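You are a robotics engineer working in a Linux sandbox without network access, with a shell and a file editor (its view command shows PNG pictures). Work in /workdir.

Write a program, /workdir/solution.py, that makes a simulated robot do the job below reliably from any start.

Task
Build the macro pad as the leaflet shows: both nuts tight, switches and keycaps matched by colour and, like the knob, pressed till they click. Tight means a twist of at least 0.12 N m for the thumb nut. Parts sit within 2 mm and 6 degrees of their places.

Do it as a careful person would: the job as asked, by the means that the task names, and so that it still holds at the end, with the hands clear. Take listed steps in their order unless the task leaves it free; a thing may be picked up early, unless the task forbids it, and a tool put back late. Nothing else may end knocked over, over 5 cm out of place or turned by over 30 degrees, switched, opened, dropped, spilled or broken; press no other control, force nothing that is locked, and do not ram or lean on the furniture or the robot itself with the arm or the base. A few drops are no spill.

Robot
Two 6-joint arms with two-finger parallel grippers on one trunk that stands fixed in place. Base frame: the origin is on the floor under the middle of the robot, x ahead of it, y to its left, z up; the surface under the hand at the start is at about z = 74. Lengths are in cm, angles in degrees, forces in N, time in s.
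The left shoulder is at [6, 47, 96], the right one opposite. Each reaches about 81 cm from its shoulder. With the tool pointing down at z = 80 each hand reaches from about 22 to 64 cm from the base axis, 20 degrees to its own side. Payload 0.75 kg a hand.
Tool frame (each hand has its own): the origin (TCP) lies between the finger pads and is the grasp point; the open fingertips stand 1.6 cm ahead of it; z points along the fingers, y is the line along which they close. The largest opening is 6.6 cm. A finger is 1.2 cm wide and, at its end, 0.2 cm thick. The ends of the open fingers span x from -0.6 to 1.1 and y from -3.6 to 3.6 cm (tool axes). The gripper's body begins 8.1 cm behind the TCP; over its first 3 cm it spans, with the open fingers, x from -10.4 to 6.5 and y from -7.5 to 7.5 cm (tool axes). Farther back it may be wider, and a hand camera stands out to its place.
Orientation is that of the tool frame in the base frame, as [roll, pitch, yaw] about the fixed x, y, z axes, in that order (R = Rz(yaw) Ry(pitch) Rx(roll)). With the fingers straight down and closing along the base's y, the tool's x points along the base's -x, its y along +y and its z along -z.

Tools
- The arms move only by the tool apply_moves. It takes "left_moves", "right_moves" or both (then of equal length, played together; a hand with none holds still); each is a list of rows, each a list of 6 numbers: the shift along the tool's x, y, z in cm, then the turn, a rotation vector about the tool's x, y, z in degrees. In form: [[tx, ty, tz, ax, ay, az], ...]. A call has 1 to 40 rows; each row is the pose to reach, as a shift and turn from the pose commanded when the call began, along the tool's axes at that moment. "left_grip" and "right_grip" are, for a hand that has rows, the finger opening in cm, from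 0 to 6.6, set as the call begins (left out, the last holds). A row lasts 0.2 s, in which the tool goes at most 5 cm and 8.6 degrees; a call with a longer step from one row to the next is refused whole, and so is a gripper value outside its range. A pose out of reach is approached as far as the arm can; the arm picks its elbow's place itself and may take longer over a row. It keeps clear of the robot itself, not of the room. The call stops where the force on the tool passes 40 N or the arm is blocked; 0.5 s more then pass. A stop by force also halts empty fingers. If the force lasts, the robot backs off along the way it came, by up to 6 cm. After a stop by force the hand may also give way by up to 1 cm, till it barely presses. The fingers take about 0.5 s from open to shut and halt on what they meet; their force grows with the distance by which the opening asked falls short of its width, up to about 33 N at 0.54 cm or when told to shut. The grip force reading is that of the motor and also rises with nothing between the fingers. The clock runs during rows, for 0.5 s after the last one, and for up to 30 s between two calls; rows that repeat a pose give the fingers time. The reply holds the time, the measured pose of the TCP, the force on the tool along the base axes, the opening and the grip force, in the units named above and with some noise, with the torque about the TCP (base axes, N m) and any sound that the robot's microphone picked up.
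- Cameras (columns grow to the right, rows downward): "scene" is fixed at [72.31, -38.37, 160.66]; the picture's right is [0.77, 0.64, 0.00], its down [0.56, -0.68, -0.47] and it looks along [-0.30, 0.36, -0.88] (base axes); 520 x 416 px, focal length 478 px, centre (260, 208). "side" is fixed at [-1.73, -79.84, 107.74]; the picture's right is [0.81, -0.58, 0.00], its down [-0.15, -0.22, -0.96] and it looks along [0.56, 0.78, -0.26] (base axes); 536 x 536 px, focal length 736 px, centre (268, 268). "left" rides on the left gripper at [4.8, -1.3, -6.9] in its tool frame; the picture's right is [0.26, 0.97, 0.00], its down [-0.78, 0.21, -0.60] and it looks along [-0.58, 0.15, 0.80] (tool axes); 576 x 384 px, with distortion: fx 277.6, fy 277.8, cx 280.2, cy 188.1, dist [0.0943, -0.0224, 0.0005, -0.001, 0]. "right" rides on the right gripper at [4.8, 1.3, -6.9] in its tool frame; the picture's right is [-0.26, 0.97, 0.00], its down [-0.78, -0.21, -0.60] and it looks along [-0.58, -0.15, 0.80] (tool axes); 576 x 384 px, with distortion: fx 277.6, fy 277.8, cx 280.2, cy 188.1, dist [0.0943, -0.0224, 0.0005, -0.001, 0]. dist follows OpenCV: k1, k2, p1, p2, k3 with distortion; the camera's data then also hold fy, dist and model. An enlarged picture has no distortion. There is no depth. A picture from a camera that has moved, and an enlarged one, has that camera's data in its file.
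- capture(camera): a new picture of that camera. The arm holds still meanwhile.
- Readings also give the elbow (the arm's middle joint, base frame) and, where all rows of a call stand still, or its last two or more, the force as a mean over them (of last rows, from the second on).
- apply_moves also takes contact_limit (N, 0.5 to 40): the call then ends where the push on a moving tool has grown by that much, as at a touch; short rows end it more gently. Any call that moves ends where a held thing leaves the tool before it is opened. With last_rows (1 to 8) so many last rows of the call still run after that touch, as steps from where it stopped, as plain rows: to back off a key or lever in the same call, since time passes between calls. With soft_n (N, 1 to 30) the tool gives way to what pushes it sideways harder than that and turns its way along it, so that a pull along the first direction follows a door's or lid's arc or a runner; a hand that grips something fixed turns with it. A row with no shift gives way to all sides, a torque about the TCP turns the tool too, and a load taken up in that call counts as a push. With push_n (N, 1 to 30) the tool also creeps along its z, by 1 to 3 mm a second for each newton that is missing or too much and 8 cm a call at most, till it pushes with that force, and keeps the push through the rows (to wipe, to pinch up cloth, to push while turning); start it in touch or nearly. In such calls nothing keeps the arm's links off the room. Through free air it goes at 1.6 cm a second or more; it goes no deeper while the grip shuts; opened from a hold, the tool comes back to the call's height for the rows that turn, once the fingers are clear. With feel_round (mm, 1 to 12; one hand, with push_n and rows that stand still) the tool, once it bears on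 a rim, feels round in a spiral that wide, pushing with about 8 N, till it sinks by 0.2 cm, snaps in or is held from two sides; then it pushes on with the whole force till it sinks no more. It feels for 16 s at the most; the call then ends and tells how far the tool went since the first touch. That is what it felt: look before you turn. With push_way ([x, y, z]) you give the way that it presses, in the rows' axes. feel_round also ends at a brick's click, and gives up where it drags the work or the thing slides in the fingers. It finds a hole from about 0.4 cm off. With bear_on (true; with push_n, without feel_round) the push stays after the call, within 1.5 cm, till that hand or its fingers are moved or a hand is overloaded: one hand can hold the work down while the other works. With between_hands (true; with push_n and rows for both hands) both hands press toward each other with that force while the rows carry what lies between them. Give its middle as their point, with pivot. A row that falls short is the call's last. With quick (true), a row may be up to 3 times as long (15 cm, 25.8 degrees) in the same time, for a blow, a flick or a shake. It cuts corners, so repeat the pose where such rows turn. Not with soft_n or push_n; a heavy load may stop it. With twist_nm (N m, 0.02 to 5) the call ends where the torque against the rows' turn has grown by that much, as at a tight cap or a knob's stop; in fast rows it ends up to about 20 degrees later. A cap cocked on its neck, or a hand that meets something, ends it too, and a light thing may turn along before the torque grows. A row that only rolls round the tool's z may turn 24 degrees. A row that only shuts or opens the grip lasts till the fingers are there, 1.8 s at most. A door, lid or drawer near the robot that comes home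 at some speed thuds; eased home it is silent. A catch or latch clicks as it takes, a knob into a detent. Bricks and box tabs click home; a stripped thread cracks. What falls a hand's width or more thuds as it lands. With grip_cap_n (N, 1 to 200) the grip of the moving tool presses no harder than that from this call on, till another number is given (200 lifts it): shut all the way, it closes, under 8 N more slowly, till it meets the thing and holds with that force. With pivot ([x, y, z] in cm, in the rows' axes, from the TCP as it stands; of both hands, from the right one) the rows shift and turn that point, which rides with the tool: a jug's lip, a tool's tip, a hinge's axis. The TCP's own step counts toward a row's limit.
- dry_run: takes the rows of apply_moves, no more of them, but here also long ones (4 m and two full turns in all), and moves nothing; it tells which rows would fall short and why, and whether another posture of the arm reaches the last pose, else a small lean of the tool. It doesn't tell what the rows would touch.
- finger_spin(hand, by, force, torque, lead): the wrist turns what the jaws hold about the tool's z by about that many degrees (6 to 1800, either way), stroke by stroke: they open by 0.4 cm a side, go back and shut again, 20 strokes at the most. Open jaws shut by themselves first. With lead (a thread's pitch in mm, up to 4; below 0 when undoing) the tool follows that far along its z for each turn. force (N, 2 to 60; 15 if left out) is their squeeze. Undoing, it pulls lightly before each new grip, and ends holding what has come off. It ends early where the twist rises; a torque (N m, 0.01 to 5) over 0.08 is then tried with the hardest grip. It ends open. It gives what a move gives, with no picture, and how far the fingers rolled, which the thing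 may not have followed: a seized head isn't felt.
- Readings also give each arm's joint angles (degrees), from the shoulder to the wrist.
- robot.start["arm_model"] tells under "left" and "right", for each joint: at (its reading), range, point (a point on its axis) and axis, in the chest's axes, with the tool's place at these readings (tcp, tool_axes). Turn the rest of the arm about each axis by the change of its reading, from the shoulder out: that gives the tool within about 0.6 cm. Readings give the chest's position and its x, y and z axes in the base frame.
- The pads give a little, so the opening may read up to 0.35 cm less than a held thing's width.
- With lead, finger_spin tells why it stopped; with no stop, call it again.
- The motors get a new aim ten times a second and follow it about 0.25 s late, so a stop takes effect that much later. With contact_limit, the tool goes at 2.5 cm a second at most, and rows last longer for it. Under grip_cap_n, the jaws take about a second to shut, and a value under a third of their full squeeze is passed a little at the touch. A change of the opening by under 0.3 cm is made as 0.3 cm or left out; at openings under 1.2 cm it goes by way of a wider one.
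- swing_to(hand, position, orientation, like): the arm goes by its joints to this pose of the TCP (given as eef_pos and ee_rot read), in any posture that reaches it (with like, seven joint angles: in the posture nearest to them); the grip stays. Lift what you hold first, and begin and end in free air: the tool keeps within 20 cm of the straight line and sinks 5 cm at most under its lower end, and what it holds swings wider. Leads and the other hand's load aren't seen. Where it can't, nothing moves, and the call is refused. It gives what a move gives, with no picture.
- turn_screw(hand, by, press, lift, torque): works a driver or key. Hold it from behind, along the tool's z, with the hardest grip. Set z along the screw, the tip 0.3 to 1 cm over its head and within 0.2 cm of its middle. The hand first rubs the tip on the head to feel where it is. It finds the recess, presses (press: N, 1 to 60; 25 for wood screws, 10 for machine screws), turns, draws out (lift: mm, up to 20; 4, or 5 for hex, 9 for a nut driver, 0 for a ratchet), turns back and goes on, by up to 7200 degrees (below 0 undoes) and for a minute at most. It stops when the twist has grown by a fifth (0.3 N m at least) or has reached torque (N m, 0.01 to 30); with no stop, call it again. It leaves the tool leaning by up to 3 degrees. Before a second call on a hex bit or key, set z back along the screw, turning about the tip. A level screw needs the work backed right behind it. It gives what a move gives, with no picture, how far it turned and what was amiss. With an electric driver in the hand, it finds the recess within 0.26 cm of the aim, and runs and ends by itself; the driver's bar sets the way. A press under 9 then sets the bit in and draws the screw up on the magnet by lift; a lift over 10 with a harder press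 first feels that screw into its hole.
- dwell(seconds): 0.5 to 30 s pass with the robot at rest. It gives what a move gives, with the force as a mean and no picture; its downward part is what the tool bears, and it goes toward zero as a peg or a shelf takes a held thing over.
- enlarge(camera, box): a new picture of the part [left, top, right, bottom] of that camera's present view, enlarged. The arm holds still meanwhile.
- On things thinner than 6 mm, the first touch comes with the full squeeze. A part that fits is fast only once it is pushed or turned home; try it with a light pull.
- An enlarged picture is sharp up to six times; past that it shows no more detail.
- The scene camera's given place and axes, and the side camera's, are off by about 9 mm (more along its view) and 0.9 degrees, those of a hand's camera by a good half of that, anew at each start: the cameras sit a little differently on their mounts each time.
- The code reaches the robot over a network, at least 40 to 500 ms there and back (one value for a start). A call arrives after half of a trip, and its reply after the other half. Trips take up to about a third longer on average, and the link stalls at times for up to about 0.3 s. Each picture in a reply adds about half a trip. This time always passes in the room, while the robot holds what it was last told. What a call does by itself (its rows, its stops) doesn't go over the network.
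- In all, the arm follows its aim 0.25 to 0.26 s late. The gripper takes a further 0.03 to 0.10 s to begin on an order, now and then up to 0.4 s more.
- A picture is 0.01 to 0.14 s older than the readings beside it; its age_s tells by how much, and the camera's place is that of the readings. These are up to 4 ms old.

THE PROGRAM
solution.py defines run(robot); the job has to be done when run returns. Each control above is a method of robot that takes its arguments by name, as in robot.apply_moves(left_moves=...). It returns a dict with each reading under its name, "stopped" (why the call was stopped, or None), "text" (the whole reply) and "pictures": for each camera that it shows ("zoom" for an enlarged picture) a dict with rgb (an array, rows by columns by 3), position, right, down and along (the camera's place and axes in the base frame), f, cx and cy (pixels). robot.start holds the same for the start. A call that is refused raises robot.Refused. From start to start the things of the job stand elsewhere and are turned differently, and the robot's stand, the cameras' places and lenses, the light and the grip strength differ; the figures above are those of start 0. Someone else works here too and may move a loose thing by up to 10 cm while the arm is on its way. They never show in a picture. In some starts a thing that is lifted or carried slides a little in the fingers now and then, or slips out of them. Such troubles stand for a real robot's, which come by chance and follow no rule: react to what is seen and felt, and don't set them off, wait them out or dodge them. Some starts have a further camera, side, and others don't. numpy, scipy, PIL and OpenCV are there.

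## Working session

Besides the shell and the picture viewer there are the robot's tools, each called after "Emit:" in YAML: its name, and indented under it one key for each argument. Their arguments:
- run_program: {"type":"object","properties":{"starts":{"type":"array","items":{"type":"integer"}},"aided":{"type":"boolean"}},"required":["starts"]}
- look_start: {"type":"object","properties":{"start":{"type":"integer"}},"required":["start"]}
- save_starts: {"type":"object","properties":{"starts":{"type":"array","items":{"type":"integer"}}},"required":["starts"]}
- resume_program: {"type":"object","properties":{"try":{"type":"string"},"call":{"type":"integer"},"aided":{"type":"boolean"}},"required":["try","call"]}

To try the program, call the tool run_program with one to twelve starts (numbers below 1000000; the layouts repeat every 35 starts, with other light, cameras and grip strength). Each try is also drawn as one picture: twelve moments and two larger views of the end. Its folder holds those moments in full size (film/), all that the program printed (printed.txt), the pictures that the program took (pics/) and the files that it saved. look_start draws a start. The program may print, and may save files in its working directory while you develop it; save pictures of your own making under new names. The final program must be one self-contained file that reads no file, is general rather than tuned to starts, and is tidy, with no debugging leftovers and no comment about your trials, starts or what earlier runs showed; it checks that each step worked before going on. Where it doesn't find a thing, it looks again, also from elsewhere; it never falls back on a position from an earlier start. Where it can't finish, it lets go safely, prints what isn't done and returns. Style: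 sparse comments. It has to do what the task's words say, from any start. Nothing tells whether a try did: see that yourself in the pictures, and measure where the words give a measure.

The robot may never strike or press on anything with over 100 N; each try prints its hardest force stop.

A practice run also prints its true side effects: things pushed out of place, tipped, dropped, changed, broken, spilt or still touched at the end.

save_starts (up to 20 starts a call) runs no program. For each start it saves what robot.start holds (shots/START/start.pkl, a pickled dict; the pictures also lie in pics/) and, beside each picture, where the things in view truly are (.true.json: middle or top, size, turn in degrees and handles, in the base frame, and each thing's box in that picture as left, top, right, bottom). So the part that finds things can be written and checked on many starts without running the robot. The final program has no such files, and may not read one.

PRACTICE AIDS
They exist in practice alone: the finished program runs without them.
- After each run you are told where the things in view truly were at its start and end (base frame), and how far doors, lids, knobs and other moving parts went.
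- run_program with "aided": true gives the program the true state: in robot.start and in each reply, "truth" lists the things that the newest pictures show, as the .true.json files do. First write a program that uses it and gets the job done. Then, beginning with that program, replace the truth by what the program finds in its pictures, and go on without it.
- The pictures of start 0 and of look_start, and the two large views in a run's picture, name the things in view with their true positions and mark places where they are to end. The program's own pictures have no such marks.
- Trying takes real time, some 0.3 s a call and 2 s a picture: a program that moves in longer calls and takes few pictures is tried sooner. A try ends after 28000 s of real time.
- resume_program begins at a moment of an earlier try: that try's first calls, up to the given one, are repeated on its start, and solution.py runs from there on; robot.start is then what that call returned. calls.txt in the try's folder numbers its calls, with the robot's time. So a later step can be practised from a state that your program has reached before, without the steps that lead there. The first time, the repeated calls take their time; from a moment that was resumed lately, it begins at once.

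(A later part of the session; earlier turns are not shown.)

```bash
cd /workdir && cat src/d_arm.py src/e_world.py src/f_move.py
```

```text
# ---------------------------------------------------------------- the arms

AXES = (2, 1, 1, 2, 1, 2)
LINKS = ((0, 0, 0), (0, 0, 0), (5.955, 0, 30), (0, 0, 30), (0, 0, 0), (0, 0, 0))
HAND = 20.0
LOWEST, HIGHEST = np.array([-120, -95, 22, -135, 8, -168.0]), np.array([120, 69.4, 165, 135, 120, 168.0])
PLAY = np.array([0.28, 0.68, 0.3, 0.05, 0.03, 0.25])
GIVE = np.array([0, 0.2, 0.2, 0, 0, 0])
MOUNT = {'left': frame((4.8, -1.3, -6.9), turn((-31.15, -24.0, 72.5))),
         'right': frame((4.8, 1.3, -6.9), turn((-25.66, -33.42, 100.83)))}
DOWN = np.diag([-1.0, 1.0, -1.0, 1.0])


class Trouble(Exception):
    pass


def check(reply):
    if reply['stopped'] or 'out of reach' in reply['text']:
        raise Trouble(reply['stopped'] or 'the arm does not get there')


def downward(point, yaw=0.0, lean=0.0):
    """A tool pose; at yaw 0 the camera is on the side of -x and a lean points the fingers toward +x."""
    return frame(point, turn((0, 0, yaw)) @ turn((0, -lean, 0))) @ DOWN


def loads(q):
    """How each of three flex terms bends the joints."""
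    a = np.radians(q)
    upper, fore = np.sin(a[1] + 0.196), np.sin(a[1] + a[2])
    hand = fore * np.cos(a[4]) + np.cos(a[1] + a[2]) * np.sin(a[4]) * np.cos(a[3])
    out = np.zeros((6, 3))
    out[1, 0], out[2, 1], out[4, 2] = upper + 0.6 * fore + 0.15 * hand, fore + 0.3 * hand, hand
    return out


def sag(q):
    return np.array([0, -0.9 * loads(q)[1, 0], -0.55, 0, 0, 0])


class Arm:
    """One arm. Poses are true ones: errors holds its joint offsets, flex and camera mount."""

    def __init__(self, robot, state, hand):
        self.robot, self.state, self.hand = robot, state, hand
        side = 1 if hand == 'right' else -1
        self.signs = np.array([side, 1, 1, side, 1, side])
        self.shoulder = np.array([6.0, -47.0 * side, 96.0])
        self.lens = state['pictures'][hand]
        self.errors, self.lag, self.white = np.zeros(15), np.zeros(6), np.zeros(2)
        self.parked = self.clicked = False

    def call(self, name, **arguments):
        reply = getattr(self.robot, name)(**arguments)
        self.state.update(reply)
        heard = ' '.join(line for line in reply['text'].splitlines() if line.startswith('heard'))
        self.clicked = (self.clicked or 'snap' in heard or 'click' in heard) and 'pop' not in heard
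        return reply

    def reading(self, name):
        return np.array(self.state[f'{self.hand}_{name}'], float)

    def chain(self, q):
        frames = [frame(self.shoulder)]
        for axis, link, angle in zip(AXES, LINKS, q * self.signs):
            frames.append(frames[-1] @ frame(link, turn(np.eye(3)[axis] * angle)))
        return frames[1:] + [frames[-1] @ frame((0, 0, HAND))]

    def rates(self, frames, pose):
        """Shift and turn of a pose that rides on the hand, in its own axes, per degree of each joint."""
        axes = np.array([F[:3, k] for F, k in zip(frames, AXES)]) * self.signs[:, None]
        levers = pose[:3, 3] - np.array([F[:3, 3] for F in frames[:6]])
        return np.c_[np.radians(np.cross(axes, levers)) @ pose[:3, :3], axes @ pose[:3, :3]].T

    def joints(self):
        """The joint readings, sharpened by the finer reading of the TCP."""
        q = np.delete(self.reading('joint angles'), 2)
        frames = self.chain(q)
        read = frame(self.reading('eef_pos'), Rotation.from_euler('xyz', self.reading('ee_rot'), True).as_matrix())
        weight = np.array([5, 5, 5, 1, 1, 1.0])
        A = np.r_[self.rates(frames, frames[-1]) * weight[:, None], np.eye(6)]
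        return q + np.linalg.lstsq(A, np.r_[gap(frames[-1], read) * weight, np.zeros(6)], rcond=None)[0]

    def bend(self, q):
        return self.errors[:6] + loads(q) @ self.errors[6:9]

    def tool(self, q=None):
        q = self.joints() if q is None else q
        return self.chain(q + self.bend(q))[-1]

    def mount(self):
        return MOUNT[self.hand] @ step(self.errors[9:])

    def solve(self, pose):
        """Joint readings that put the tool at a pose; None if it is out of reach."""
        wrist = pose[:3, 3] - HAND * pose[:3, 2] - self.shoulder
        out, upper, fore = np.hypot(*wrist[:2]), norm(LINKS[2]), norm(LINKS[3])
        cosine = (wrist @ wrist - upper ** 2 - fore ** 2) / (2 * upper * fore)
        if abs(cosine) >= 1:
            return None
        elbow, kink = np.arccos(cosine), np.arctan2(LINKS[2][0], LINKS[2][2])
        rise = np.arctan2(out, wrist[2]) - np.arctan2(fore * np.sin(elbow), upper + fore * cosine)
        q = np.degrees([np.arctan2(wrist[1], wrist[0]), rise - kink, elbow + kink])
        W = (turn((0, 0, q[0])) @ turn((0, q[1] + q[2], 0))).T @ pose[:3, :3]
        q = np.r_[q, np.degrees([np.arctan2(W[1, 2], W[0, 2]), np.arccos(np.clip(W[2, 2], -1, 1)),
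                                 np.arctan2(W[2, 1], -W[2, 0])])] * self.signs
        q = q - self.bend(q - self.bend(q))
        return q if np.all((q > LOWEST) & (q < HIGHEST)) else None

    def bearing(self, point):
        return np.degrees(np.arctan2(point[1] - self.shoulder[1], point[0] - self.shoulder[0]))

    def reach(self, spots):
        return np.abs(spots - planar(self.shoulder))

    def vantage(self, point, distance, yaw, slant, head_on=False):
        """The tool's pose from which a point shows above the fingers."""
        ray = turn((0, 0, 0 if head_on else self.bearing(point))) @ turn((0, -slant, 0)) @ -UP
        down = unit(np.cross(ray, turn((0, 0, yaw))[:, 1]))
        camera = frame(point - distance * ray, np.c_[np.cross(down, ray), down, ray] @ turn((-23.7, 0, 0)))
        return camera @ inv(self.mount())

    def play(self, path, grip=None, hold=0, loaded=False, **options):
        """Run the joints through a path, one row each, aiming ahead by their sag and friction."""
        before = last = self.joints()
        start, rows, way = self.chain(before + sag(before) + self.lag)[-1], [], np.zeros(6)
        for q in path:
            way, last = np.clip(way + (q - last) / 0.12, -1, 1), q
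            aim = q + sag(q) + PLAY * way
            rows.append(gap(start, self.chain(aim)[-1]).tolist())
        count = int(max(norm(rows[0][:3]) / 2.5, norm(rows[0][3:]) / 8.4)) + 1
        rows[:1] = np.linspace(np.zeros(6), rows[0], min(count, 6) + 1)[1:].tolist()
        options[f'{self.hand}_moves'] = rows + rows[-1:] * hold
        if grip is not None:
            options[f'{self.hand}_grip'] = float(np.clip(grip, 0, 6.6))
        reply = self.call('apply_moves', **options)
        now = self.joints()
        lag = aim - now - sag(now)
        due = np.where(np.abs(now - before) > 0.5, PLAY * way, np.clip(lag, -PLAY, PLAY))
        self.lag = due if reply['stopped'] else lag if loaded else due + np.clip(0.6 * (lag - due), -0.25, 0.25)
        return reply

    def stay(self, grip=None, rows=1, **options):
        options[f'{self.hand}_moves'] = [[0.0] * 6] * rows
        if grip is not None:
            options[f'{self.hand}_grip'] = float(np.clip(grip, 0, 6.6))
        return self.call('apply_moves', **options)

    def lean(self, force):
        """Bear down harder by a force, straight, through the give of the shoulder and the elbow."""
        q = self.joints()
        frames = self.chain(q)
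        sink = frames[-1][2, :3] @ self.rates(frames, frames[-1])[:3]
        first = q + sag(q) + self.lag
        aim = first - GIVE * np.degrees(sink) / 100 * force
        hop = gap(self.chain(first)[-1], self.chain(aim)[-1])
        reply = self.call('apply_moves', **{f'{self.hand}_moves': [(hop * s).tolist() for s in (0.33, 0.67, 1, 1)]})
        now = self.joints()
        self.lag = -sag(now) if reply['stopped'] else aim - now - sag(now)
        return reply

    def line(self, start, end, pace=2.0):
        """Joints along the straight line between two poses."""
        hop = gap(start, end)
        path = [self.solve(start @ step(hop * s)) for s in easing(max(norm(hop[:3]) / pace, norm(hop[3:]) / 5))]
        if path[-1] is None:
            raise Trouble(f'the {self.hand} hand cannot reach {end[:3, 3].round(1)}')
        return [q for q in path if q is not None]

    def slide(self, pose, pace=2.0, **options):
        return self.follow(self.line(self.tool(), pose, pace), **options)

    def follow(self, path, **options):
        for k in range(0, len(path), 34):
            reply = self.play(path[k:k + 34], **options)
            if reply['stopped']:
                break
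        return reply

    def miss(self, pose, point):
        """Where a point of the tool has yet to go, in base axes, and the turn that is left."""
        here = self.tool() @ frame(point)
        return apply(pose, point) - here[:3, 3], gap(here, pose)[3:]

    def nudge(self, pose, point, drop, **options):
        """One step: down, and sideways onto a pose by the wrist, which sticks least, unless that is far off."""
        q, (off, twist) = self.joints(), self.miss(pose, point)
        frames = self.chain(q + self.bend(q))
        here = frames[-1] @ frame(point)
        J = self.rates(frames, here)
        J[:3] = here[:3, :3] @ J[:3]
        if norm(off[:2]) > 0.3 or norm(twist[:2]) > 1.3:
            change = np.linalg.solve(J, np.r_[off[:2], -drop, twist])
        else:
            weight = np.array([30, 30, 0, 1, 1, 3])
            change = np.linalg.solve(J, np.r_[0, 0, -drop, 0, 0, 0])
            change[3:] += np.linalg.lstsq(J[:, 3:] * weight[:, None], np.r_[off, twist] * weight, rcond=None)[0]
        check(self.play([q + change * 0.6, q + change], **options))

    def settle(self, pose, point=(PAD_X, 0, TIP_Z), side=0.1, height=0.2):
        for _ in range(4):
            off, twist = self.miss(pose, point)
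            if norm(off[:2]) < side and abs(off[2]) < height and norm(twist[:2]) < 1.3 and abs(twist[2]) < 0.6:
                break
            if off[2] < -height and self.reading('wrist_force')[2] > 11:
                break
            self.nudge(pose, point, -off[2] * (abs(off[2]) > height))

    def sink(self, pose, point=(PAD_X, 0, TIP_Z), near=0.08):
        """Step down to a pose, or till something bears the tool; how far above the pose it ends."""
        height, extra, free = -self.miss(pose, point)[0][2], 0.0, 3.0
        for _ in range(16):
            if height < near:
                break
            self.nudge(pose, point, min(height, 0.22) + extra, loaded=True)
            before, height = height, -self.miss(pose, point)[0][2]
            force = self.reading('wrist_force')[2]
            if before - height < 0.08:
                if force > free + 3:
                    break
                extra += 0.07
        return height


def easing(need):
    """Shares of the way for rows that start and end gently and are at most 1 / need long."""
    count = int(np.ceil(need)) + 3
    speed = np.minimum(np.minimum(np.arange(1, count + 1) / 2, np.arange(count, 0, -1) ** 1.5 / 6), 1)
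    return np.cumsum(speed) / speed.sum()


# ---------------------------------------------------------------- where things are, and how the arms err

RESTING, PROPPED = np.array([5, 5, 0.03, 0.2, 0.2, 60]), np.array([5, 5, 2, 15, 15, 60])
ERRORS = np.r_[[2.5] * 6, [0.5] * 3, [0.5] * 3, [0.5] * 3]
ROUND = ('nut', 'knob')
LARGE = ('case', 'board', 'plate')
MIDDLE = 0.6 * UP


class Thing:
    def __init__(self, kind, pose, colour=None, spread=RESTING):
        self.kind, self.pose, self.colour = kind, pose, colour
        self.rest, self.spread, self.shape, self.score = pose, spread, SHAPES[kind], 0.0
        self.tints, self.failures = [], []

    def __str__(self):
        return f'{self.colour} {self.kind}' if self.colour else self.kind

    @property
    def place(self):
        return self.pose[:3, 3]

    @property
    def middle(self):
        return apply(self.pose, MIDDLE)

    @property
    def spot(self):
        return planar(self.middle if self.tipped else self.place)

    @property
    def tipped(self):
        return tilt_of(self.pose) > 30 and self.kind not in LARGE

    @property
    def half(self):
        return -self.shape.points[:, :2].min(0)

    @property
    def heights(self):
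        return apply(self.pose, self.shape.points)[:, 2]

    def margin(self, spots):
        return margin(spots, self.spot, np.exp(1j * np.radians(yaw_of(self.pose))), self.half)

    def distance(self, points):
        return self.shape.distance(apply(inv(self.pose), points)).min()

    def rim(self):
        ring = oblong(*self.half[[0, 0, 1, 1]] * (-1, 1, -1, 1), 0)
        count = int(self.half.max()) + 1
        return planar(apply(self.pose, np.linspace(ring, np.roll(ring, 1, 0), count, endpoint=False))).ravel()


class View(Picture):
    """An enlarged picture of a hand camera, of the given width in cm about a point."""

    def __init__(self, arm, point=None, width=None, box=None):
        if box is None:
            lens = arm.lens
            x, y, z = apply(inv(arm.tool() @ arm.mount()), point)
            square_radius = min((x * x + y * y) / z ** 2, 2)
            bulge = 1 + lens['dist'][0] * square_radius + lens['dist'][1] * square_radius ** 2
            whole = np.array(lens['rgb'].shape[1::-1])
            size = whole * np.clip(lens['f'] * width / z / whole[0], 1 / 6, 1)
            centre = lens['f'] * bulge * np.array([x, y]) / z + (lens['cx'], lens['cy'])
            corner = np.clip(centre - size / 2, 0, whole - size)
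            box = np.r_[corner, corner + size]
        super().__init__(arm.call('enlarge', camera=arm.hand, box=[int(v) for v in box])['pictures']['zoom'])
        self.arm, self.q, self.opening = arm, arm.joints(), float(arm.reading('width'))
        self.blockers = [(finger_shape(self.opening, 0.06), inv(arm.mount()))]

    def camera(self):
        return self.arm.tool(self.q) @ self.arm.mount()

    def local(self, pose):
        return inv(self.camera()) @ pose

    def ground(self, pixel, height=TABLE):
        camera = self.camera()
        ray = self.ray(pixel) @ camera[:3, :3].T
        return camera[:3, 3] + ray * (height - camera[2, 3]) / np.minimum(ray[..., 2:], -0.05)


class World:
    """Fits the arms' errors and the things' poses to all sightings at once."""

    def __init__(self, arms):
        self.arms, self.sightings = arms, []

    def note(self, view, thing, found):
        """A thing of None stands for the fingers of the hand that took the view."""
        noise = np.diag(np.square([0.025, 0.025, 0.025, 0.1, 0.1, 0.1]))
        sight = found.pose[:3, 3] @ found.pose[:3, :3]
        small = thing is not None and thing.kind not in LARGE
        noise[:3, :3] += np.outer(sight, sight) * (0.012 if small else 0.003) ** 2
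        if small:
            noise[3:, 3:] += np.diag(np.square([1, 1, 500 if thing.kind in ROUND else 0.5]))
        weight = np.linalg.solve(np.eye(6) + found.info @ noise, found.info)
        self.sightings.append((view.arm, view.q, thing, found.pose, weight))

    def move(self, thing, pose):
        """The thing is at a new pose; its earlier sightings stay with a copy."""
        former = copy.copy(thing)
        self.sightings = [(*s[:2], former, *s[3:]) if s[2] is thing else s for s in self.sightings]
        thing.pose = thing.rest = pose if thing.spread is PROPPED else flat(*pose[:2, 3], thing.rest[2, 3], yaw_of(pose))

    def update(self, view, thing, found):
        """Add a sighting. If it does not agree with the earlier ones, the thing has moved."""
        self.note(view, thing, found)
        self.adjust()
        miss = gap(view.local(thing.pose), found.pose)
        if miss @ self.sightings[-1][4] @ miss > 25:
            self.sightings.pop()
            self.move(thing, view.camera() @ found.pose)
            self.note(view, thing, found)
            self.adjust(3)

    def adjust(self, rounds=2):
        things = list({id(s[2]): s[2] for s in self.sightings if s[2] is not None}.values())
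        slots = {id(thing): 30 + 6 * k for k, thing in enumerate(things)}
        stiff = 1 / np.concatenate([ERRORS, ERRORS, *(thing.spread for thing in things)]) ** 2
        for _ in range(rounds):
            H = np.diag(stiff)
            push = stiff * np.concatenate([-arm.errors for arm in self.arms] + [gap(t.pose, t.rest) for t in things])
            for arm, q, thing, seen, weight in self.sightings:
                J, columns = np.zeros((6, 15)), 15 * self.arms.index(arm) + np.arange(15)
                due = inv(arm.mount())
                if thing is not None:
                    frames = arm.chain(q + arm.bend(q))
                    due = due @ inv(frames[-1]) @ thing.pose
                    J[:, :6] = -arm.rates(frames, thing.pose)
                    J[:, 6:9] = J[:, :6] @ loads(q)
                    J, columns = np.c_[J, np.eye(6)], np.r_[columns, slots[id(thing)] + np.arange(6)]
                back = due[:3, :3].T
                J[:3, 9:12] = J[3:, 12:15] = -back
                J[:3, 12:15] = -back @ np.radians(np.cross(np.eye(3), due[:3, 3])).T
                miss = gap(due, seen)
                weight = weight / (1 + miss @ weight @ miss / 25) ** 0.75
                H[np.ix_(columns, columns)] += J.T @ weight @ J
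                push[columns] += J.T @ weight @ miss
            change = np.linalg.solve(H, push)
            for k, arm in enumerate(self.arms):
                arm.errors = arm.errors + change[15 * k:15 * k + 15]
            for thing in things:
                thing.pose = thing.pose @ step(change[slots[id(thing)]:][:6])


# ---------------------------------------------------------------- moving about

BODY = np.array([(x, y, -7.5) for x in (-2.8, 2.8) for y in (-7.6, 0, 7.6)]
                + [(x, y, z) for x, z in ((-12.2, -11), (-10.8, -8), (5.5, -6.5), (6.5, -8.1)) for y in (-2.5, 2.5)])
# Balls (centre, radius) that the controller keeps clear of the robot's stand.
GUARDS = np.array([(x, side * y, z, r) for x, y, z, r in ((-0.7, 2.2, -4, 5.2), (0.3, 6, -8, 3)) for side in (-1, 1)])
STAND_X, STAND_Z = 17.0, 84.3
LEAFLET_SLOPE, LEAFLET_TOP = 0.57, 103.0


def finger_points(opening):
    return np.array([(PAD_X - 0.07 * h + x * (0.5 + 0.28 * h), side * (opening / 2 + y * (0.18 + 0.45 * h)), TIP_Z - h)
                     for side in (-1, 1) for h in (0, 0.6, 1.2, 2.2, 4) for x in (-1, 0, 1) for y in (0, 1)])


OPEN_FINGERS = finger_points(6.6)


def hand_points(opening):
    """The hand in detail: the rail, the fingers with their roots, and the cameras."""
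    rail = itertools.product((-1.9, 1.9), np.linspace(-7.6, 7.6, 39), (-7.1, -9.6))
    roots = itertools.product((-2.3, 2.3), np.array([-1, 1]) * (opening / 2 + 2.8), (-4.1, -7.1))
    return np.vstack([*rail, *roots, finger_points(opening), BODY[6:]])


class Mover:
    def __init__(self, robot):
        self.state = dict(robot.start)
        self.arms = self.builder, self.helper = Arm(robot, self.state, 'left'), Arm(robot, self.state, 'right')
        self.world = World(self.arms)
        self.loose, self.hints, self.filled = [], [], []
        self.pad = self.tray = self.held = self.holder = None
        self.leaflet, self.stage, self.searches, self.nuts = 56.0, 0, 0, [None, None]

    def things(self):
        return self.loose + [self.pad] * (self.pad is not None)

    def overreach(self, pose, points=BODY, spare=2.4):
        """How far the hand's body would stand in the leaflet."""
        x, _, z = apply(pose, points).T
        return (x + spare - self.leaflet - LEAFLET_SLOPE * (z - TABLE) - 3 * np.maximum(z - LEAFLET_TOP, 0)).max()

    def outside(self, arm, pose):
        """Drawn back and up till the whole hand is in front of the leaflet's boards."""
        depth = max(self.overreach(pose), self.overreach(pose, OPEN_FINGERS, 1.6), 0)
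        poses = [frame(np.array([-1, 0, rise]) * depth / (1 + LEAFLET_SLOPE * rise)) @ pose for rise in (0.7, 1.5, 4, 0)]
        return next((p for p in poses if arm.solve(p) is not None), None)

    def backed(self, pose, distance):
        """Drawn back along the fingers, or straight out of the gap between the leaflet's boards."""
        return frame(-distance * pose[:3, 2] * (1, self.overreach(pose) <= 0, 1)) @ pose

    def usable(self, arm, pose):
        q = arm.solve(pose)
        if q is None or q[1] > 67.5 or q[2] < 36 or q[4] < 12 or np.any(np.abs(q[3::2]) > (100, 160)) or self.overreach(pose) > 0:
            return False
        x, _, z = apply(pose, np.r_[GUARDS[:, :3], BODY]).T
        clearance = np.hypot(np.maximum(x - STAND_X, 0), np.maximum(z - STAND_Z, 0))
        return np.all(clearance > np.r_[GUARDS[:, 3], [0.3] * len(BODY)]) and z.min() > TABLE + 1.5

    def room(self, pose, opening, but=None):
        """The least distance between the hand and the things."""
        points = apply(pose, np.r_[finger_points(opening), BODY])
        near = [t for t in self.things() if t is not but and t.margin(planar(points)).min() < 1.5]
        return min([t.distance(points) for t in near] + [1.5])

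    def level(self, poses):
        """The height of the TCP at which the hand and its load pass over everything along these poses."""
        points = np.r_[finger_points(6.6 * (self.held is None))[::5], BODY]
        if self.held is not None:
            points = np.r_[points, apply(self.held.grasp, self.held.shape.points)]
        points = np.array([apply(pose, points) - (0, 0, pose[2, 3]) for pose in poses])
        skyline = np.full(points.shape[:2], TABLE + (1.7 if self.held else 4.0))
        for thing in self.things():
            skyline = np.maximum(skyline, thing.heights.max() * (thing.margin(planar(points)) < 3))
        return (skyline + 1.1 - points[..., 2]).max()

    def travel(self, arm, goal, grip=None):
        """Up, across and down to a pose, with the other arm out of the way."""
        for other in self.arms:
            if other is not arm and not other.parked:
                self.park(other)
        arm.parked = False
        self.cross(arm, goal, grip)

    def park(self, arm):
        self.cross(arm, downward((26, np.sign(arm.shoulder[1]) * 40, 98)))
        arm.parked = True

    def cross(self, arm, goal, grip=None):
        start, end = self.outside(arm, arm.tool()), self.outside(arm, goal)
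        if end is None:
            raise Trouble(f'the {arm.hand} hand cannot reach {goal[:3, 3].round(1)}')
        if start is not None and norm(gap(start, arm.tool())) > 0.4:
            check(arm.slide(start))
        inward = arm.line(end, goal, 1.0) if norm(gap(end, goal)) > 0.2 else []
        start, goal = arm.tool(), end
        first, last = arm.joints(), arm.solve(goal)
        level = self.level([arm.tool(q) for q in np.linspace(first, last, 30)])
        rise, sink = (max(level - pose[2, 3], 0) for pose in (start, goal))
        up = arm.line(start, lifted(start, rise)) if rise > 0.3 else [first]
        down = arm.line(lifted(goal, sink), goal) if sink > 0.3 else [last]
        marks = [arm.tool(q) for q in np.linspace(up[-1], down[0], 9)]
        hops = np.array([gap(a, b) for a, b in zip(marks, marks[1:])])
        need = 8 * max(np.linalg.norm(hops[:, :3], axis=1).max() / 3, np.linalg.norm(hops[:, 3:], axis=1).max() / 6)
        across = []
        for share in easing(need):
            q = up[-1] + (down[0] - up[-1]) * share
            pose = arm.tool(q)
            pose[2, 3] = marks[0][2, 3] + (marks[-1][2, 3] - marks[0][2, 3]) * share
            mended = self.outside(arm, pose)
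            across.append(q if mended is None else arm.solve(mended))
        check(arm.follow(up + across + down + inward, grip=grip))

    def view_from_above(self, arm, point, distance, yaw=0.0, head_on=False, **framing):
        """A view as steep as the arm can manage; None if it cannot get one."""
        for slant in range(12, 60, 4):
            pose = arm.vantage(point, distance, yaw, slant, head_on)
            if self.usable(arm, pose):
                self.travel(arm, pose, None if self.held else 6.6)
                return View(arm, point, **framing)
        return None
```

```bash
cd /workdir && cat src/g_find.py
```

```text
# ---------------------------------------------------------------- finding the parts

COLOURS = {'red': (0.81, -0.07), 'orange': (0.42, -0.6), 'yellow': (0.08, -0.78), 'green': (-0.57, -0.43),
           'blue': (-0.54, 0.41), 'purple': (0.3, 0.61), 'pink': (0.31, 0.18)}
LILAC, BRASS = np.array([0.085, 0.25]), (0.2, -0.6)
STOCK = {'switch': 7, 'cap': 7, 'nut': 2, 'knob': 1}
SKINS = {kind: np.vstack([square(half, z, cut=half * cut) for half, z in rings for cut in (0.3, 0.6, 0.9)])
         for kind, rings in (('switch', ((0.45, 1.15), (0.53, 1.15), (0.65, 1.03), (0.72, 0.9), (0.75, 0.74))),
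                             ('cap', ((0.3, 1.15), (0.55, 1.15), (0.76, 0.95), (0.82, 0.7), (0.82, 0.03), (0.34, 0.03))),
                             ('housing', ((0.2, 0), (0.45, 0), (0.7, 0.2), (0.7, 0.38))))}
SKINS.update({kind: np.vstack([circle(r, z) for r, z in ((0.6, 0.05), (radius, 0.3), (radius, 0.75), (0.6, top))])
              for kind, radius, top in (('nut', 0.89, 1.0), ('knob', 0.95, 1.66))})
BORES = {'nut': (0.37, 1.0), 'knob': (0.39, 1.66)}
TUMBLING = (0.5, 0.5, 0.5, 15, 15, 15)
SURVEYS = ([(x, y) for k, y in enumerate((-30, -12, 6, 24, 42)) for x in (26, 38.5, 51, 63)[::1 - 2 * (k % 2)]],
           [(x, y) for k, y in enumerate((33, 15, -3, -21, -39)) for x in (23, 33, 45, 57, 66)[::1 - 2 * (k % 2)]])
GRID = np.stack([*np.mgrid[16:74:0.25, -44:56:0.25], np.full((232, 400), TABLE)], -1)


def tone(rgb):
    """Red and blue against green, whatever the brightness."""
    level = np.log(np.float32(rgb) + 8)
    return level[..., ::2] - level[..., 1:2]


def tones(view, pose, points):
    pixels = view.project(apply(pose, points))
    return tone(view.read(pixels[None], view.rgb)[0]) - view.arm.white


def skin(view, kind, pose, points):
    """The colours at those of a part's points that are in sight."""
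    points = apply(pose, points)
    shown = ~hidden(points, [(SHAPES[kind], pose), *view.blockers], 0.06)
    return view.read(view.project(points)[None], view.rgb)[0], shown


def tint_of(view, kind, pose):
    """Judged by the bright and vivid spots: glare washes out some, and shaded ones take on the table's colour."""
    rgb, shown = skin(view, kind, pose, SKINS[kind])
    rgb = rgb[shown if shown.sum() > 9 else ...]
    samples = tone(rgb) - view.arm.white
    return np.average(samples, 0, (np.maximum(samples @ unit(np.median(samples, 0)), 0.001) * (rgb.max(1) + 1.0)) ** 4)


def likeness(view, kind, colour, pose):
    """The share of a part's surface that has the colour it should have."""
    votes = []
    for name, due in [(kind, BRASS if kind == 'nut' else COLOURS.get(colour))] + [('housing', None)] * (kind == 'switch'):
        rgb, shown = skin(view, kind, pose, SKINS[name])
        samples = planar(tone(rgb) - view.arm.white)[shown]
        ratio = samples / planar(due or (1, 0))
        votes += list(np.abs(samples) < 0.33 if due is None else (np.abs(ratio) > 0.3) & (np.abs(np.angle(ratio)) < 0.7))
    return np.mean(votes or [0])


def unlikeness(tint, colour):
    ratio = np.log(planar(tint) / planar(COLOURS[colour]) + 1e-6)
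    return np.hypot(0.35 * ratio.real, ratio.imag)


def agreement(view, kind, pose):
    """How well the colours of the board or the plate lie as they should; about 1 at best."""
    if kind == 'board':
        marks = [(np.vstack([oblong(-x, x, -y, y, 0.5) for x in (0.1, 2.6, 5) for y in (0.3, 0.6)]), 'green', 1),
                 (np.vstack([oblong(-x, x, -y, y, 0.5) for x, y in ((6, 1), (6, 2), (1, 3.3), (4.5, 3.3))]), 'green', -1),
                 (circle(0.5, 1.17, ENCODER, 8), 'green', -0.7)]
    else:
        marks = [(square(0.9, 0.5, at, 0.9 * 0.6), colour, 1 / 7) for colour, at in SEATS.items()]
    return sum(weight * np.clip(tones(view, pose, points) @ unit(COLOURS[colour]) / 0.2, 0, 1).mean()
               for points, colour, weight in marks)


def mosaic(views):
    """The table from above: its tones and brightness, and where it has been seen."""
    shade, light, best = np.zeros(GRID.shape[:2] + (2,)), np.zeros(GRID.shape[:2]), np.ones(GRID.shape[:2])
    for view in views:
        pixels = view.project(apply(inv(view.camera()), GRID))
        outward = np.abs(2 * pixels / view.size - 1).max(-1)
        rgb, use = view.read(pixels, cv2.blur(view.rgb, (3, 3))), outward < best
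        shade[use], light[use], best[use] = tone(rgb[use]) - view.arm.white, rgb[use].mean(-1), outward[use]
    return shade, light, best < 1


def patches(kind, views, limit):
    """Places where the colour of a large part covers about its area, the likeliest first."""
    shade, light, seen = mosaic(views)
    red, blue = shade[..., 0], shade[..., 1]
    framed = cv2.dilate(np.uint8((red < -0.15) & (blue > 0.15)), np.ones((65, 65))) > 0
    mask, area = {'case': ((blue > 0.1) & (red > 0) & (red < 0.3), 110),
                  'board': ((red < -0.1) & (blue < -0.12), 48),
                  'plate': ((np.hypot(red, blue) < 0.08) & (light > 0.9 * np.median(light[seen])) & framed, 45)}[kind]
    mask = np.float32(mask & seen & (GRID[..., 0] < limit))
    distance = np.hypot(*np.mgrid[-12:12.1:0.25, -12:12.1:0.25])
    inner, outer = (cv2.filter2D(mask, -1, np.float32(np.clip((r - distance) / 3, 0, 1)), borderType=0) / 16 / area
                    for r in (9, 12))
    merit = np.minimum(inner, 2 - inner) - (outer - inner)
    places = []
    for _ in range(4):
        best = GRID[np.unravel_index(np.argmax(merit), merit.shape)]
        merit[np.linalg.norm(GRID - best, axis=-1) < 8] = -9
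        places.append(best)
    return places


def end_for_end(view, shape, pose):
    """How much better a part fits when turned by half a turn."""
    this, other = (fit(view, shape, pose @ flat(0, 0, 0, angle), [0.001] * 6, 0.05, spacing=1.5).score for angle in (0, 180))
    return other - this


def blobs(view):
    """Pixels where something of a small part's size differs from its surroundings."""
    shrink = view.f / norm(view.ground(view.c) - view.camera()[:3, 3]) / 8
    lab = cv2.resize(view.lab, None, fx=1 / shrink, fy=1 / shrink, interpolation=cv2.INTER_AREA)
    coded = np.clip(lab * (2, 1.5, 1.5) + (0, 128, 128), 0, 255).astype(np.uint8)
    odd = np.linalg.norm((coded - cv2.medianBlur(coded, 37).astype(np.float32)) / (2.5, 1.5, 1.5), axis=2)
    odd = cv2.GaussianBlur(np.minimum(odd, 25), (0, 0), 4)
    rows, columns = np.nonzero((odd >= cv2.dilate(odd, np.ones((9, 9)))) & (odd > 9))
    pixels = (np.c_[columns, rows] + 0.5) * shrink - 0.5
    return pixels[view.inside(pixels, 8 * shrink)]


def identify(view, point, radius):
    """The kind of small part that fits best when stood near a point, and the fit."""
    fits = {}
    for kind in STOCK:
        poses = [view.local(flat(*point, yaw)) for yaw in ((0,) if kind in ROUND else range(0, 90, 15))]
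        found = search(view, SHAPES[kind], poses, radius, (0.5, 0.5, 0.25, 1, 1, 10), 0.06, 2)[0]
        seen = apply(found.pose, SHAPES[kind].points)
        shown = view.inside(view.project(seen)) & ~hidden(seen, view.blockers)
        found.score *= min(1, shown.mean() / 0.8)
        fits[kind] = found
    return max(fits.items(), key=lambda item: item[1].score)


def right_way_up(view, kind, pose):
    """A round part that stands on end shows by its bore which end is up."""
    rise, (radius, height) = (view.camera() @ pose)[2, 2], BORES[kind]
    if abs(rise) > 0.8:
        flip = frame(height * UP, turn((180, 0, 0)))
        pose = pose @ flip if rise < 0 else pose
        if fit(view, Shape().paint(circle(radius, height)), pose, [0.03] * 6, 0.04, spacing=2).score > 0.5:
            pose = pose @ flip
    return fit(view, SHAPES[kind], pose, TUMBLING, 0.1)


def tumbled(view, kind, middle, radius, spins=(0,), grain=0.06):
    """Fits of a small part that may lie any way up near a point."""
    poses = [view.local(frame(middle, turn((0, 0, heading)) @ turn((tilt, 0, 0)) @ turn((0, 0, spin))) @ frame(-MIDDLE))
             for tilt in (0, 25, 50, *((70, 90, 112) if kind in ROUND else (75, 98, 118)), 140, 160, 180)
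             for spin in (spins if tilt % 180 and kind not in ROUND else (0,))
             for heading in range(0, 360 if tilt % 180 else 1 if kind in ROUND else 90, 15)]
    fits = search(view, KNURLED.get(kind, SHAPES[kind]), poses, radius, TUMBLING, grain, 10)
    if kind not in ROUND:
        return fits
    plain = [right_way_up(view, kind, found.pose) for found in fits]
    return [Fit(p.pose, p.info, p.score * found.score / (fits[0].score + 1e-6)) for p, found in zip(plain, fits)]


class Finder(Mover):
    def find_fingers(self, arm):
        """Learn how the camera sits on the hand."""
        for opening in (5.0, 2.0):
            arm.stay(opening, 4)
            view, pose = View(arm, apply(arm.tool(), (PAD_X, 0, 0.7)), opening + 3.5), inv(arm.mount())
            view.blockers = []
            poses = [frame(pose[:3, 3] * depth, pose) for depth in np.linspace(0.85, 1.15, 7)]
            found = search(view, finger_shape(view.opening), poses if opening > 3 else [pose],
                           1.5 if opening > 3 else 0.3, (0.5, 0.5, 0.5, 0.6, 0.6, 0.6), 0.07)[0]
            if found.score > 0.6:
                self.world.note(view, None, found)
                self.world.adjust(3)

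    def survey(self, spots, yaw=0.0):
        views = [self.view_from_above(self.builder if y > -1 else self.helper, np.array([x, y, TABLE]), 37, yaw,
                                      box=(184, 0, 376, 128)) for x, y in spots]
        return [view for view in views if view is not None]

    def sight(self, view, thing, radius, turns=(0,), depths=(1,), shifts=(0,), blockers=()):
        """Fit a large part near where it is thought to be."""
        poses = [view.local(frame((shift.real, shift.imag, 0)) @ thing.pose @ flat(0, 0, 0, angle))
                 for shift in shifts for angle in turns]
        poses = [frame(pose[:3, 3] * depth, pose) for pose in poses for depth in depths]
        spread = (2, 2, 2, 12, 12, 8) if thing.spread is PROPPED or len(depths) > 1 else (1, 1, 0.3, 1, 1, 5)
        grain = 0.2 if len(poses) > 9 else 0.1
        fits = search(view, thing.shape, poses, radius, spread, grain, 3 + len(poses) // 12, blockers)
        if len(turns) > 9 and thing.kind != 'case':
            fits += [fit(view, thing.shape, f.pose @ flat(0, 0, 0, 180), spread, 0.3, blockers) for f in fits]
        found = max(fits, key=lambda f: f.score + (0 if thing.kind == 'case' else 0.4 * agreement(view, thing.kind, f.pose)))
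        if found.score < 0.7 and len(depths) > 1:
            poses = [frame(found.pose[:3, 3] * depth, found.pose @ flat(0, 0, 0, angle))
                     for depth in np.linspace(0.88, 1.12, 9) for angle in (-3, 0, 3)]
            found = max(found, search(view, thing.shape, poses, 1.5, spread, 0.12, 4, blockers)[0], key=lambda f: f.score)
        found = fit(view, thing.shape, found.pose, spread, 0.15, blockers, spacing=3)
        if len(turns) > 9 and thing.kind == 'case' and end_for_end(view, thing.shape, found.pose) > 0:
            found = fit(view, thing.shape, found.pose @ flat(0, 0, 0, 180), spread, 0.15, blockers, spacing=3)
        return found if found.score > 0.52 and found.count > 150 else None

    def seek(self, thing, distance=0.0):
        """Search all round for a large part, within some distance of where it was."""
        shifts = (0,) if distance == 0 else np.r_[0, distance * 0.75 * np.exp(2j * np.pi * np.arange(6) / 6)]
        if thing.spread is PROPPED:
            self.world.move(thing, flat(*thing.place[:2], TABLE + 1))
        for arm, yaw in ((self.builder, 0), (self.builder, -50), (self.helper, 0)):
            view = self.view_from_above(arm, thing.place, 36, yaw, width=28 + 1.6 * distance)
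            found = view and self.sight(view, thing, 4.5, range(0, 180, 9), (1,) if distance else (0.93, 1, 1.07), shifts)
            if found:
                self.world.move(thing, view.camera() @ found.pose)
                self.world.note(view, thing, found)
                self.world.adjust(4)
                return True
            if distance == 0:
                break
        return False

    def circle_round(self, arm, thing, angles):
        """Look at a large part from several sides: this calibrates the arm and tells the part's ends apart."""
        fits = []
        for angle, distance in angles:
            view = self.view_from_above(arm, thing.place, distance, arm.bearing(thing.place) + angle, width=23)
            found = view and self.sight(view, thing, 4.0, (-6, 0, 6), (0.95, 1, 1.05))
            if found:
                self.world.note(view, thing, found)
                self.world.adjust(4)
                fits.append((view, found))
        if fits and thing.kind == 'case':
            if sum(end_for_end(view, thing.shape, found.pose) for view, found in fits) > 0:
                self.world.move(thing, thing.pose @ flat(0, 0, 0, 180))
            floor = np.vstack([circle(1.8, FLOOR, (x, 0)) for x in (-3, 0, 3)])
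            arm.white = arm.white + np.median([tones(v, f.pose, floor) for v, f in fits], (0, 1)) - LILAC
        return bool(fits)

    def find_large(self, kind, views):
        for attempt in range(2):
            for place in patches(kind, views, 66 if kind == 'case' else self.leaflet - 1.5):
                thing = Thing(kind, frame(place + (0, 0, kind != 'case')), spread=RESTING if kind == 'case' else PROPPED)
                if self.seek(thing) and self.circle_round(self.builder, thing, ((-45, 26), (45, 26))):
                    return thing
            views = self.survey(SURVEYS[1 - attempt], 25)
        raise Trouble(f'the {kind} is not to be found')

    def find_leaflet(self, views):
        shade, light, seen = mosaic(views)
        paper = seen & (np.linalg.norm(shade, axis=-1) < 0.06) & (light > 50)
        rows = np.flatnonzero(cv2.blur(np.float32(paper), (120, 3), borderType=0).max(1) > 0.6)
        rows = rows[GRID[rows, 0, 0] > 52]
        self.leaflet = GRID[rows[0], 0, 0] if len(rows) else 62.0

    def gap_clearance(self, view, point):
        """A function for the distance of points from the leaflet's boards, which lean over their paper bases."""
        wood = np.median(tones(view, view.local(frame(point)), circle(2.2, 0)), 0)
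        paper = np.uint8((mosaic([view])[0] @ wood < 0.5 * wood @ wood) & (GRID[..., 0] > self.leaflet - 2))
        paper = np.maximum.accumulate(cv2.morphologyEx(paper, cv2.MORPH_OPEN, np.ones((11, 11))))
        beside = 0.25 * (distance_transform_edt(1 - paper) - distance_transform_edt(paper) + paper - 0.5)
        foot = minimum_filter(GRID[0, 0, 0] + 0.25 * (1 - paper).sum(0) - 0.45, 9)

        def clearance(points):
            x, y, z = points.T
            aside = map_coordinates(beside, 4 * (points - GRID[0, 0])[:, :2].T, order=1, mode='nearest')
            return np.maximum(aside, 0.87 * (np.interp(y, GRID[0, :, 1], foot) + LEAFLET_SLOPE * (z - TABLE) - x)).min()
        return clearance

    def printed(self, view, point):
        """Whether something seen near the leaflet is only a picture on it."""
        ring = tones(view, view.local(frame(point)), circle(2.2, 0))
        usual = np.median(ring, 0)
        plain = np.mean(np.linalg.norm(ring - usual, axis=1) < 0.07) > 0.5
        return point[0] > self.leaflet - 0.5 and (not plain or not 0.07 < norm(usual) < 0.4 or usual[1] > 0.1)

    def enter(self, view, kind, found):
        """The small part that a fit shows, as a known or a new thing, with the fit turned to suit it."""
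        pose, tint = view.camera() @ found.pose, tint_of(view, kind, found.pose) if kind not in ROUND else None
        near = [t for t in self.loose if t.kind not in LARGE and abs(t.spot - planar(pose[:3, 3])) < 1.6]
        same = (t for t in near if t.kind == kind and t.spread is RESTING and (tint is None or unlikeness(tint, t.colour) < 0.55))
        thing = next(same, None) or Thing(kind, flat(*pose[:2, 3], TABLE, yaw_of(pose)))
        self.loose = [t for t in self.loose if t not in near] + [thing]
        thing.score = max(thing.score, found.score)
        if tint is not None:
            thing.tints.append(tint)
            thing.colour = min(COLOURS, key=lambda colour: unlikeness(np.mean(thing.tints, 0), colour))
        angle = yaw_of(thing.pose) - yaw_of(pose)
        return thing, found.turned(angle if kind in ROUND else 90 * round(angle / 90))

    def oddities(self, view):
        """Places on the open table where a small part may lie."""
        points = view.ground(blobs(view), TABLE + 0.7) - (0, 0, 0.7)
        return [point for point in points if not self.printed(view, point)
                and all(t.margin(planar(point)) > 0.2 for t in self.things() if t.kind in LARGE)]

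    def scan(self, views):
        for view in views:
            for point in self.oddities(view):
                kind, found = identify(view, point, 0.6)
                if found.score > (0.5 if kind == 'knob' else 0.58):
                    self.world.note(view, *self.enter(view, kind, found))
        self.world.adjust(3)

    def stray(self, view, kind, colour, middle, radius, grain=0.06):
        """The best fit of a loose part that may lie any way up near a point, and is no other part."""
        taken = [apply(self.pad.pose @ seat, MIDDLE) for seat in self.filled]
        taken += [t.middle for t in self.loose if t.score > 0.64 and (t.kind, t.colour) != (kind, colour)]
        if not view.known and self.pad.margin(planar(middle)) < radius + 2:
            base = fit(view, self.pad.shape, view.local(self.pad.pose), (0.2, 0.2, 0.2, 0.5, 0.5, 1), 0.35).pose
            view.known, view.maps = [(self.pad.shape.joined(BENEATH, np.eye(4)), base)], {}
        fits = tumbled(view, kind, middle, radius, (0, 30, 60) if self.pad.margin(planar(middle)) < 1 else (0,), grain)
        shrink = 0.05 * view.f / norm(fits[0].pose[:3, 3])
        known = known_edges(view, shrink)
        for found in fits:
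            pose = view.camera() @ found.pose
            points, explained = apply(pose, SHAPES[kind].points), known[cells(view, SHAPES[kind], found.pose, shrink, 1)]
            found.score *= min(1, 1.35 - explained.sum() / (len(explained) + 1), 0.25 + likeness(view, kind, colour, found.pose))
            airy = min(points[:, 2].min() - TABLE, *(t.distance(points) for t in [self.tray, *self.things()]))
            if airy > 0.9 or any(norm(apply(pose, MIDDLE) - other) < 0.9 for other in taken):
                found.score = 0.0
        return max(fits, key=lambda f: f.score)

    def rested(self, view, kind, found):
        """The pose that a fit shows, set on the table unless the part lies on something else."""
        camera = view.camera()
        pose = camera @ found.pose
        middle = apply(pose, MIDDLE)
        low = apply(pose, SHAPES[kind].points)[:, 2].min() - TABLE
        if low > 0.45 and any(t.margin(planar(middle)) < 0.9 for t in [self.tray, *self.things()] if t.kind not in STOCK):
            return pose
        if kind in ROUND and abs(pose[2, 2]) > 0.93:
            pose = frame(middle, turn((180 * (pose[2, 2] < 0), 0, 0))) @ frame(-MIDDLE)
            low = apply(pose, SHAPES[kind].points)[:, 2].min() - TABLE
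        sight = middle - camera[:3, 3]
        return frame(-sight * low / sight[2]) @ pose

    def hunt(self, kind, colour, views):
        """Look for a part that may have tumbled: on the pad, and where these views show something unknown."""
        places = [(view, point + 0.7 * UP, 0.8) for view in views for point in self.oddities(view)
                  if all(abs(t.spot - planar(point)) > 1 for t in self.loose if t.score > 0.64)]
        for x in (-5.2, 0, 5.2):
            view = self.view_from_above(self.builder, apply(self.pad.pose, (x, 0, DECK)), 22, self.builder.bearing(self.pad.place),
                                        width=15)
            places += [(view, apply(self.pad.pose, (x, y, DECK + 0.7)), 2.6) for y in (-2, 2) if view]
        leads = [(view, self.stray(view, kind, colour, point, radius, 0.08)) for view, point, radius in places]
        seen, best = [], (0.53, None, None)
        for view, found in sorted(leads, key=lambda lead: -lead[1].score):
            middle = apply(self.rested(view, kind, found), MIDDLE)
            if found.score < 0.42 or len(seen) > 3 or best[0] > 0.64:
                break
            if all(norm(middle - other) > 1.2 for other in seen):
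                seen.append(middle)
                arm = self.builder if middle[1] > -1 else self.helper
                view = self.view_from_above(arm, middle, 17, arm.bearing(middle), width=8)
                if view:
                    found = self.stray(view, kind, colour, middle, 1.3)
                    best = max(best, (found.score, view, found), key=lambda option: option[0])
        if best[1]:
            self.loose.append(Thing(kind, self.rested(best[1], kind, best[2]), colour, PROPPED))

    def sight_pad(self, view, radius=1.0, turns=(0,), blockers=()):
        """Fit the pad anew; the latest look tells best where it is for the hand in this posture."""
        held = [(self.held.shape, inv(view.arm.mount()) @ self.held.grasp)] if self.held else []
        found = self.sight(view, self.pad, radius, turns, blockers=[*held, *blockers])
        if found:
            self.world.move(self.pad, view.camera() @ found.pose)
            self.world.update(view, self.pad, found)
        return found

    def find_all(self, again):
        if again:
            self.pad, self.loose = None, []
        for arm in self.arms:
            self.park(arm)
            self.find_fingers(arm)
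        views = self.survey(SURVEYS[0])
        self.pad = self.find_large('case', views)
        self.circle_round(self.helper, self.pad, ((-40, 36), (-60, 26), (20, 26)))
        self.find_leaflet(views)
        self.loose = [self.find_large(kind, views) for kind in ('plate', 'board')]
        self.tray = Thing('tray', flat(*self.loose[0].place[:2], TABLE, yaw_of(self.loose[0].pose)))
        self.scan(views)
        if any(len({t.colour or t for t in self.loose if t.kind == kind}) < count for kind, count in STOCK.items()):
            self.scan(self.survey(SURVEYS[1], 25))
```

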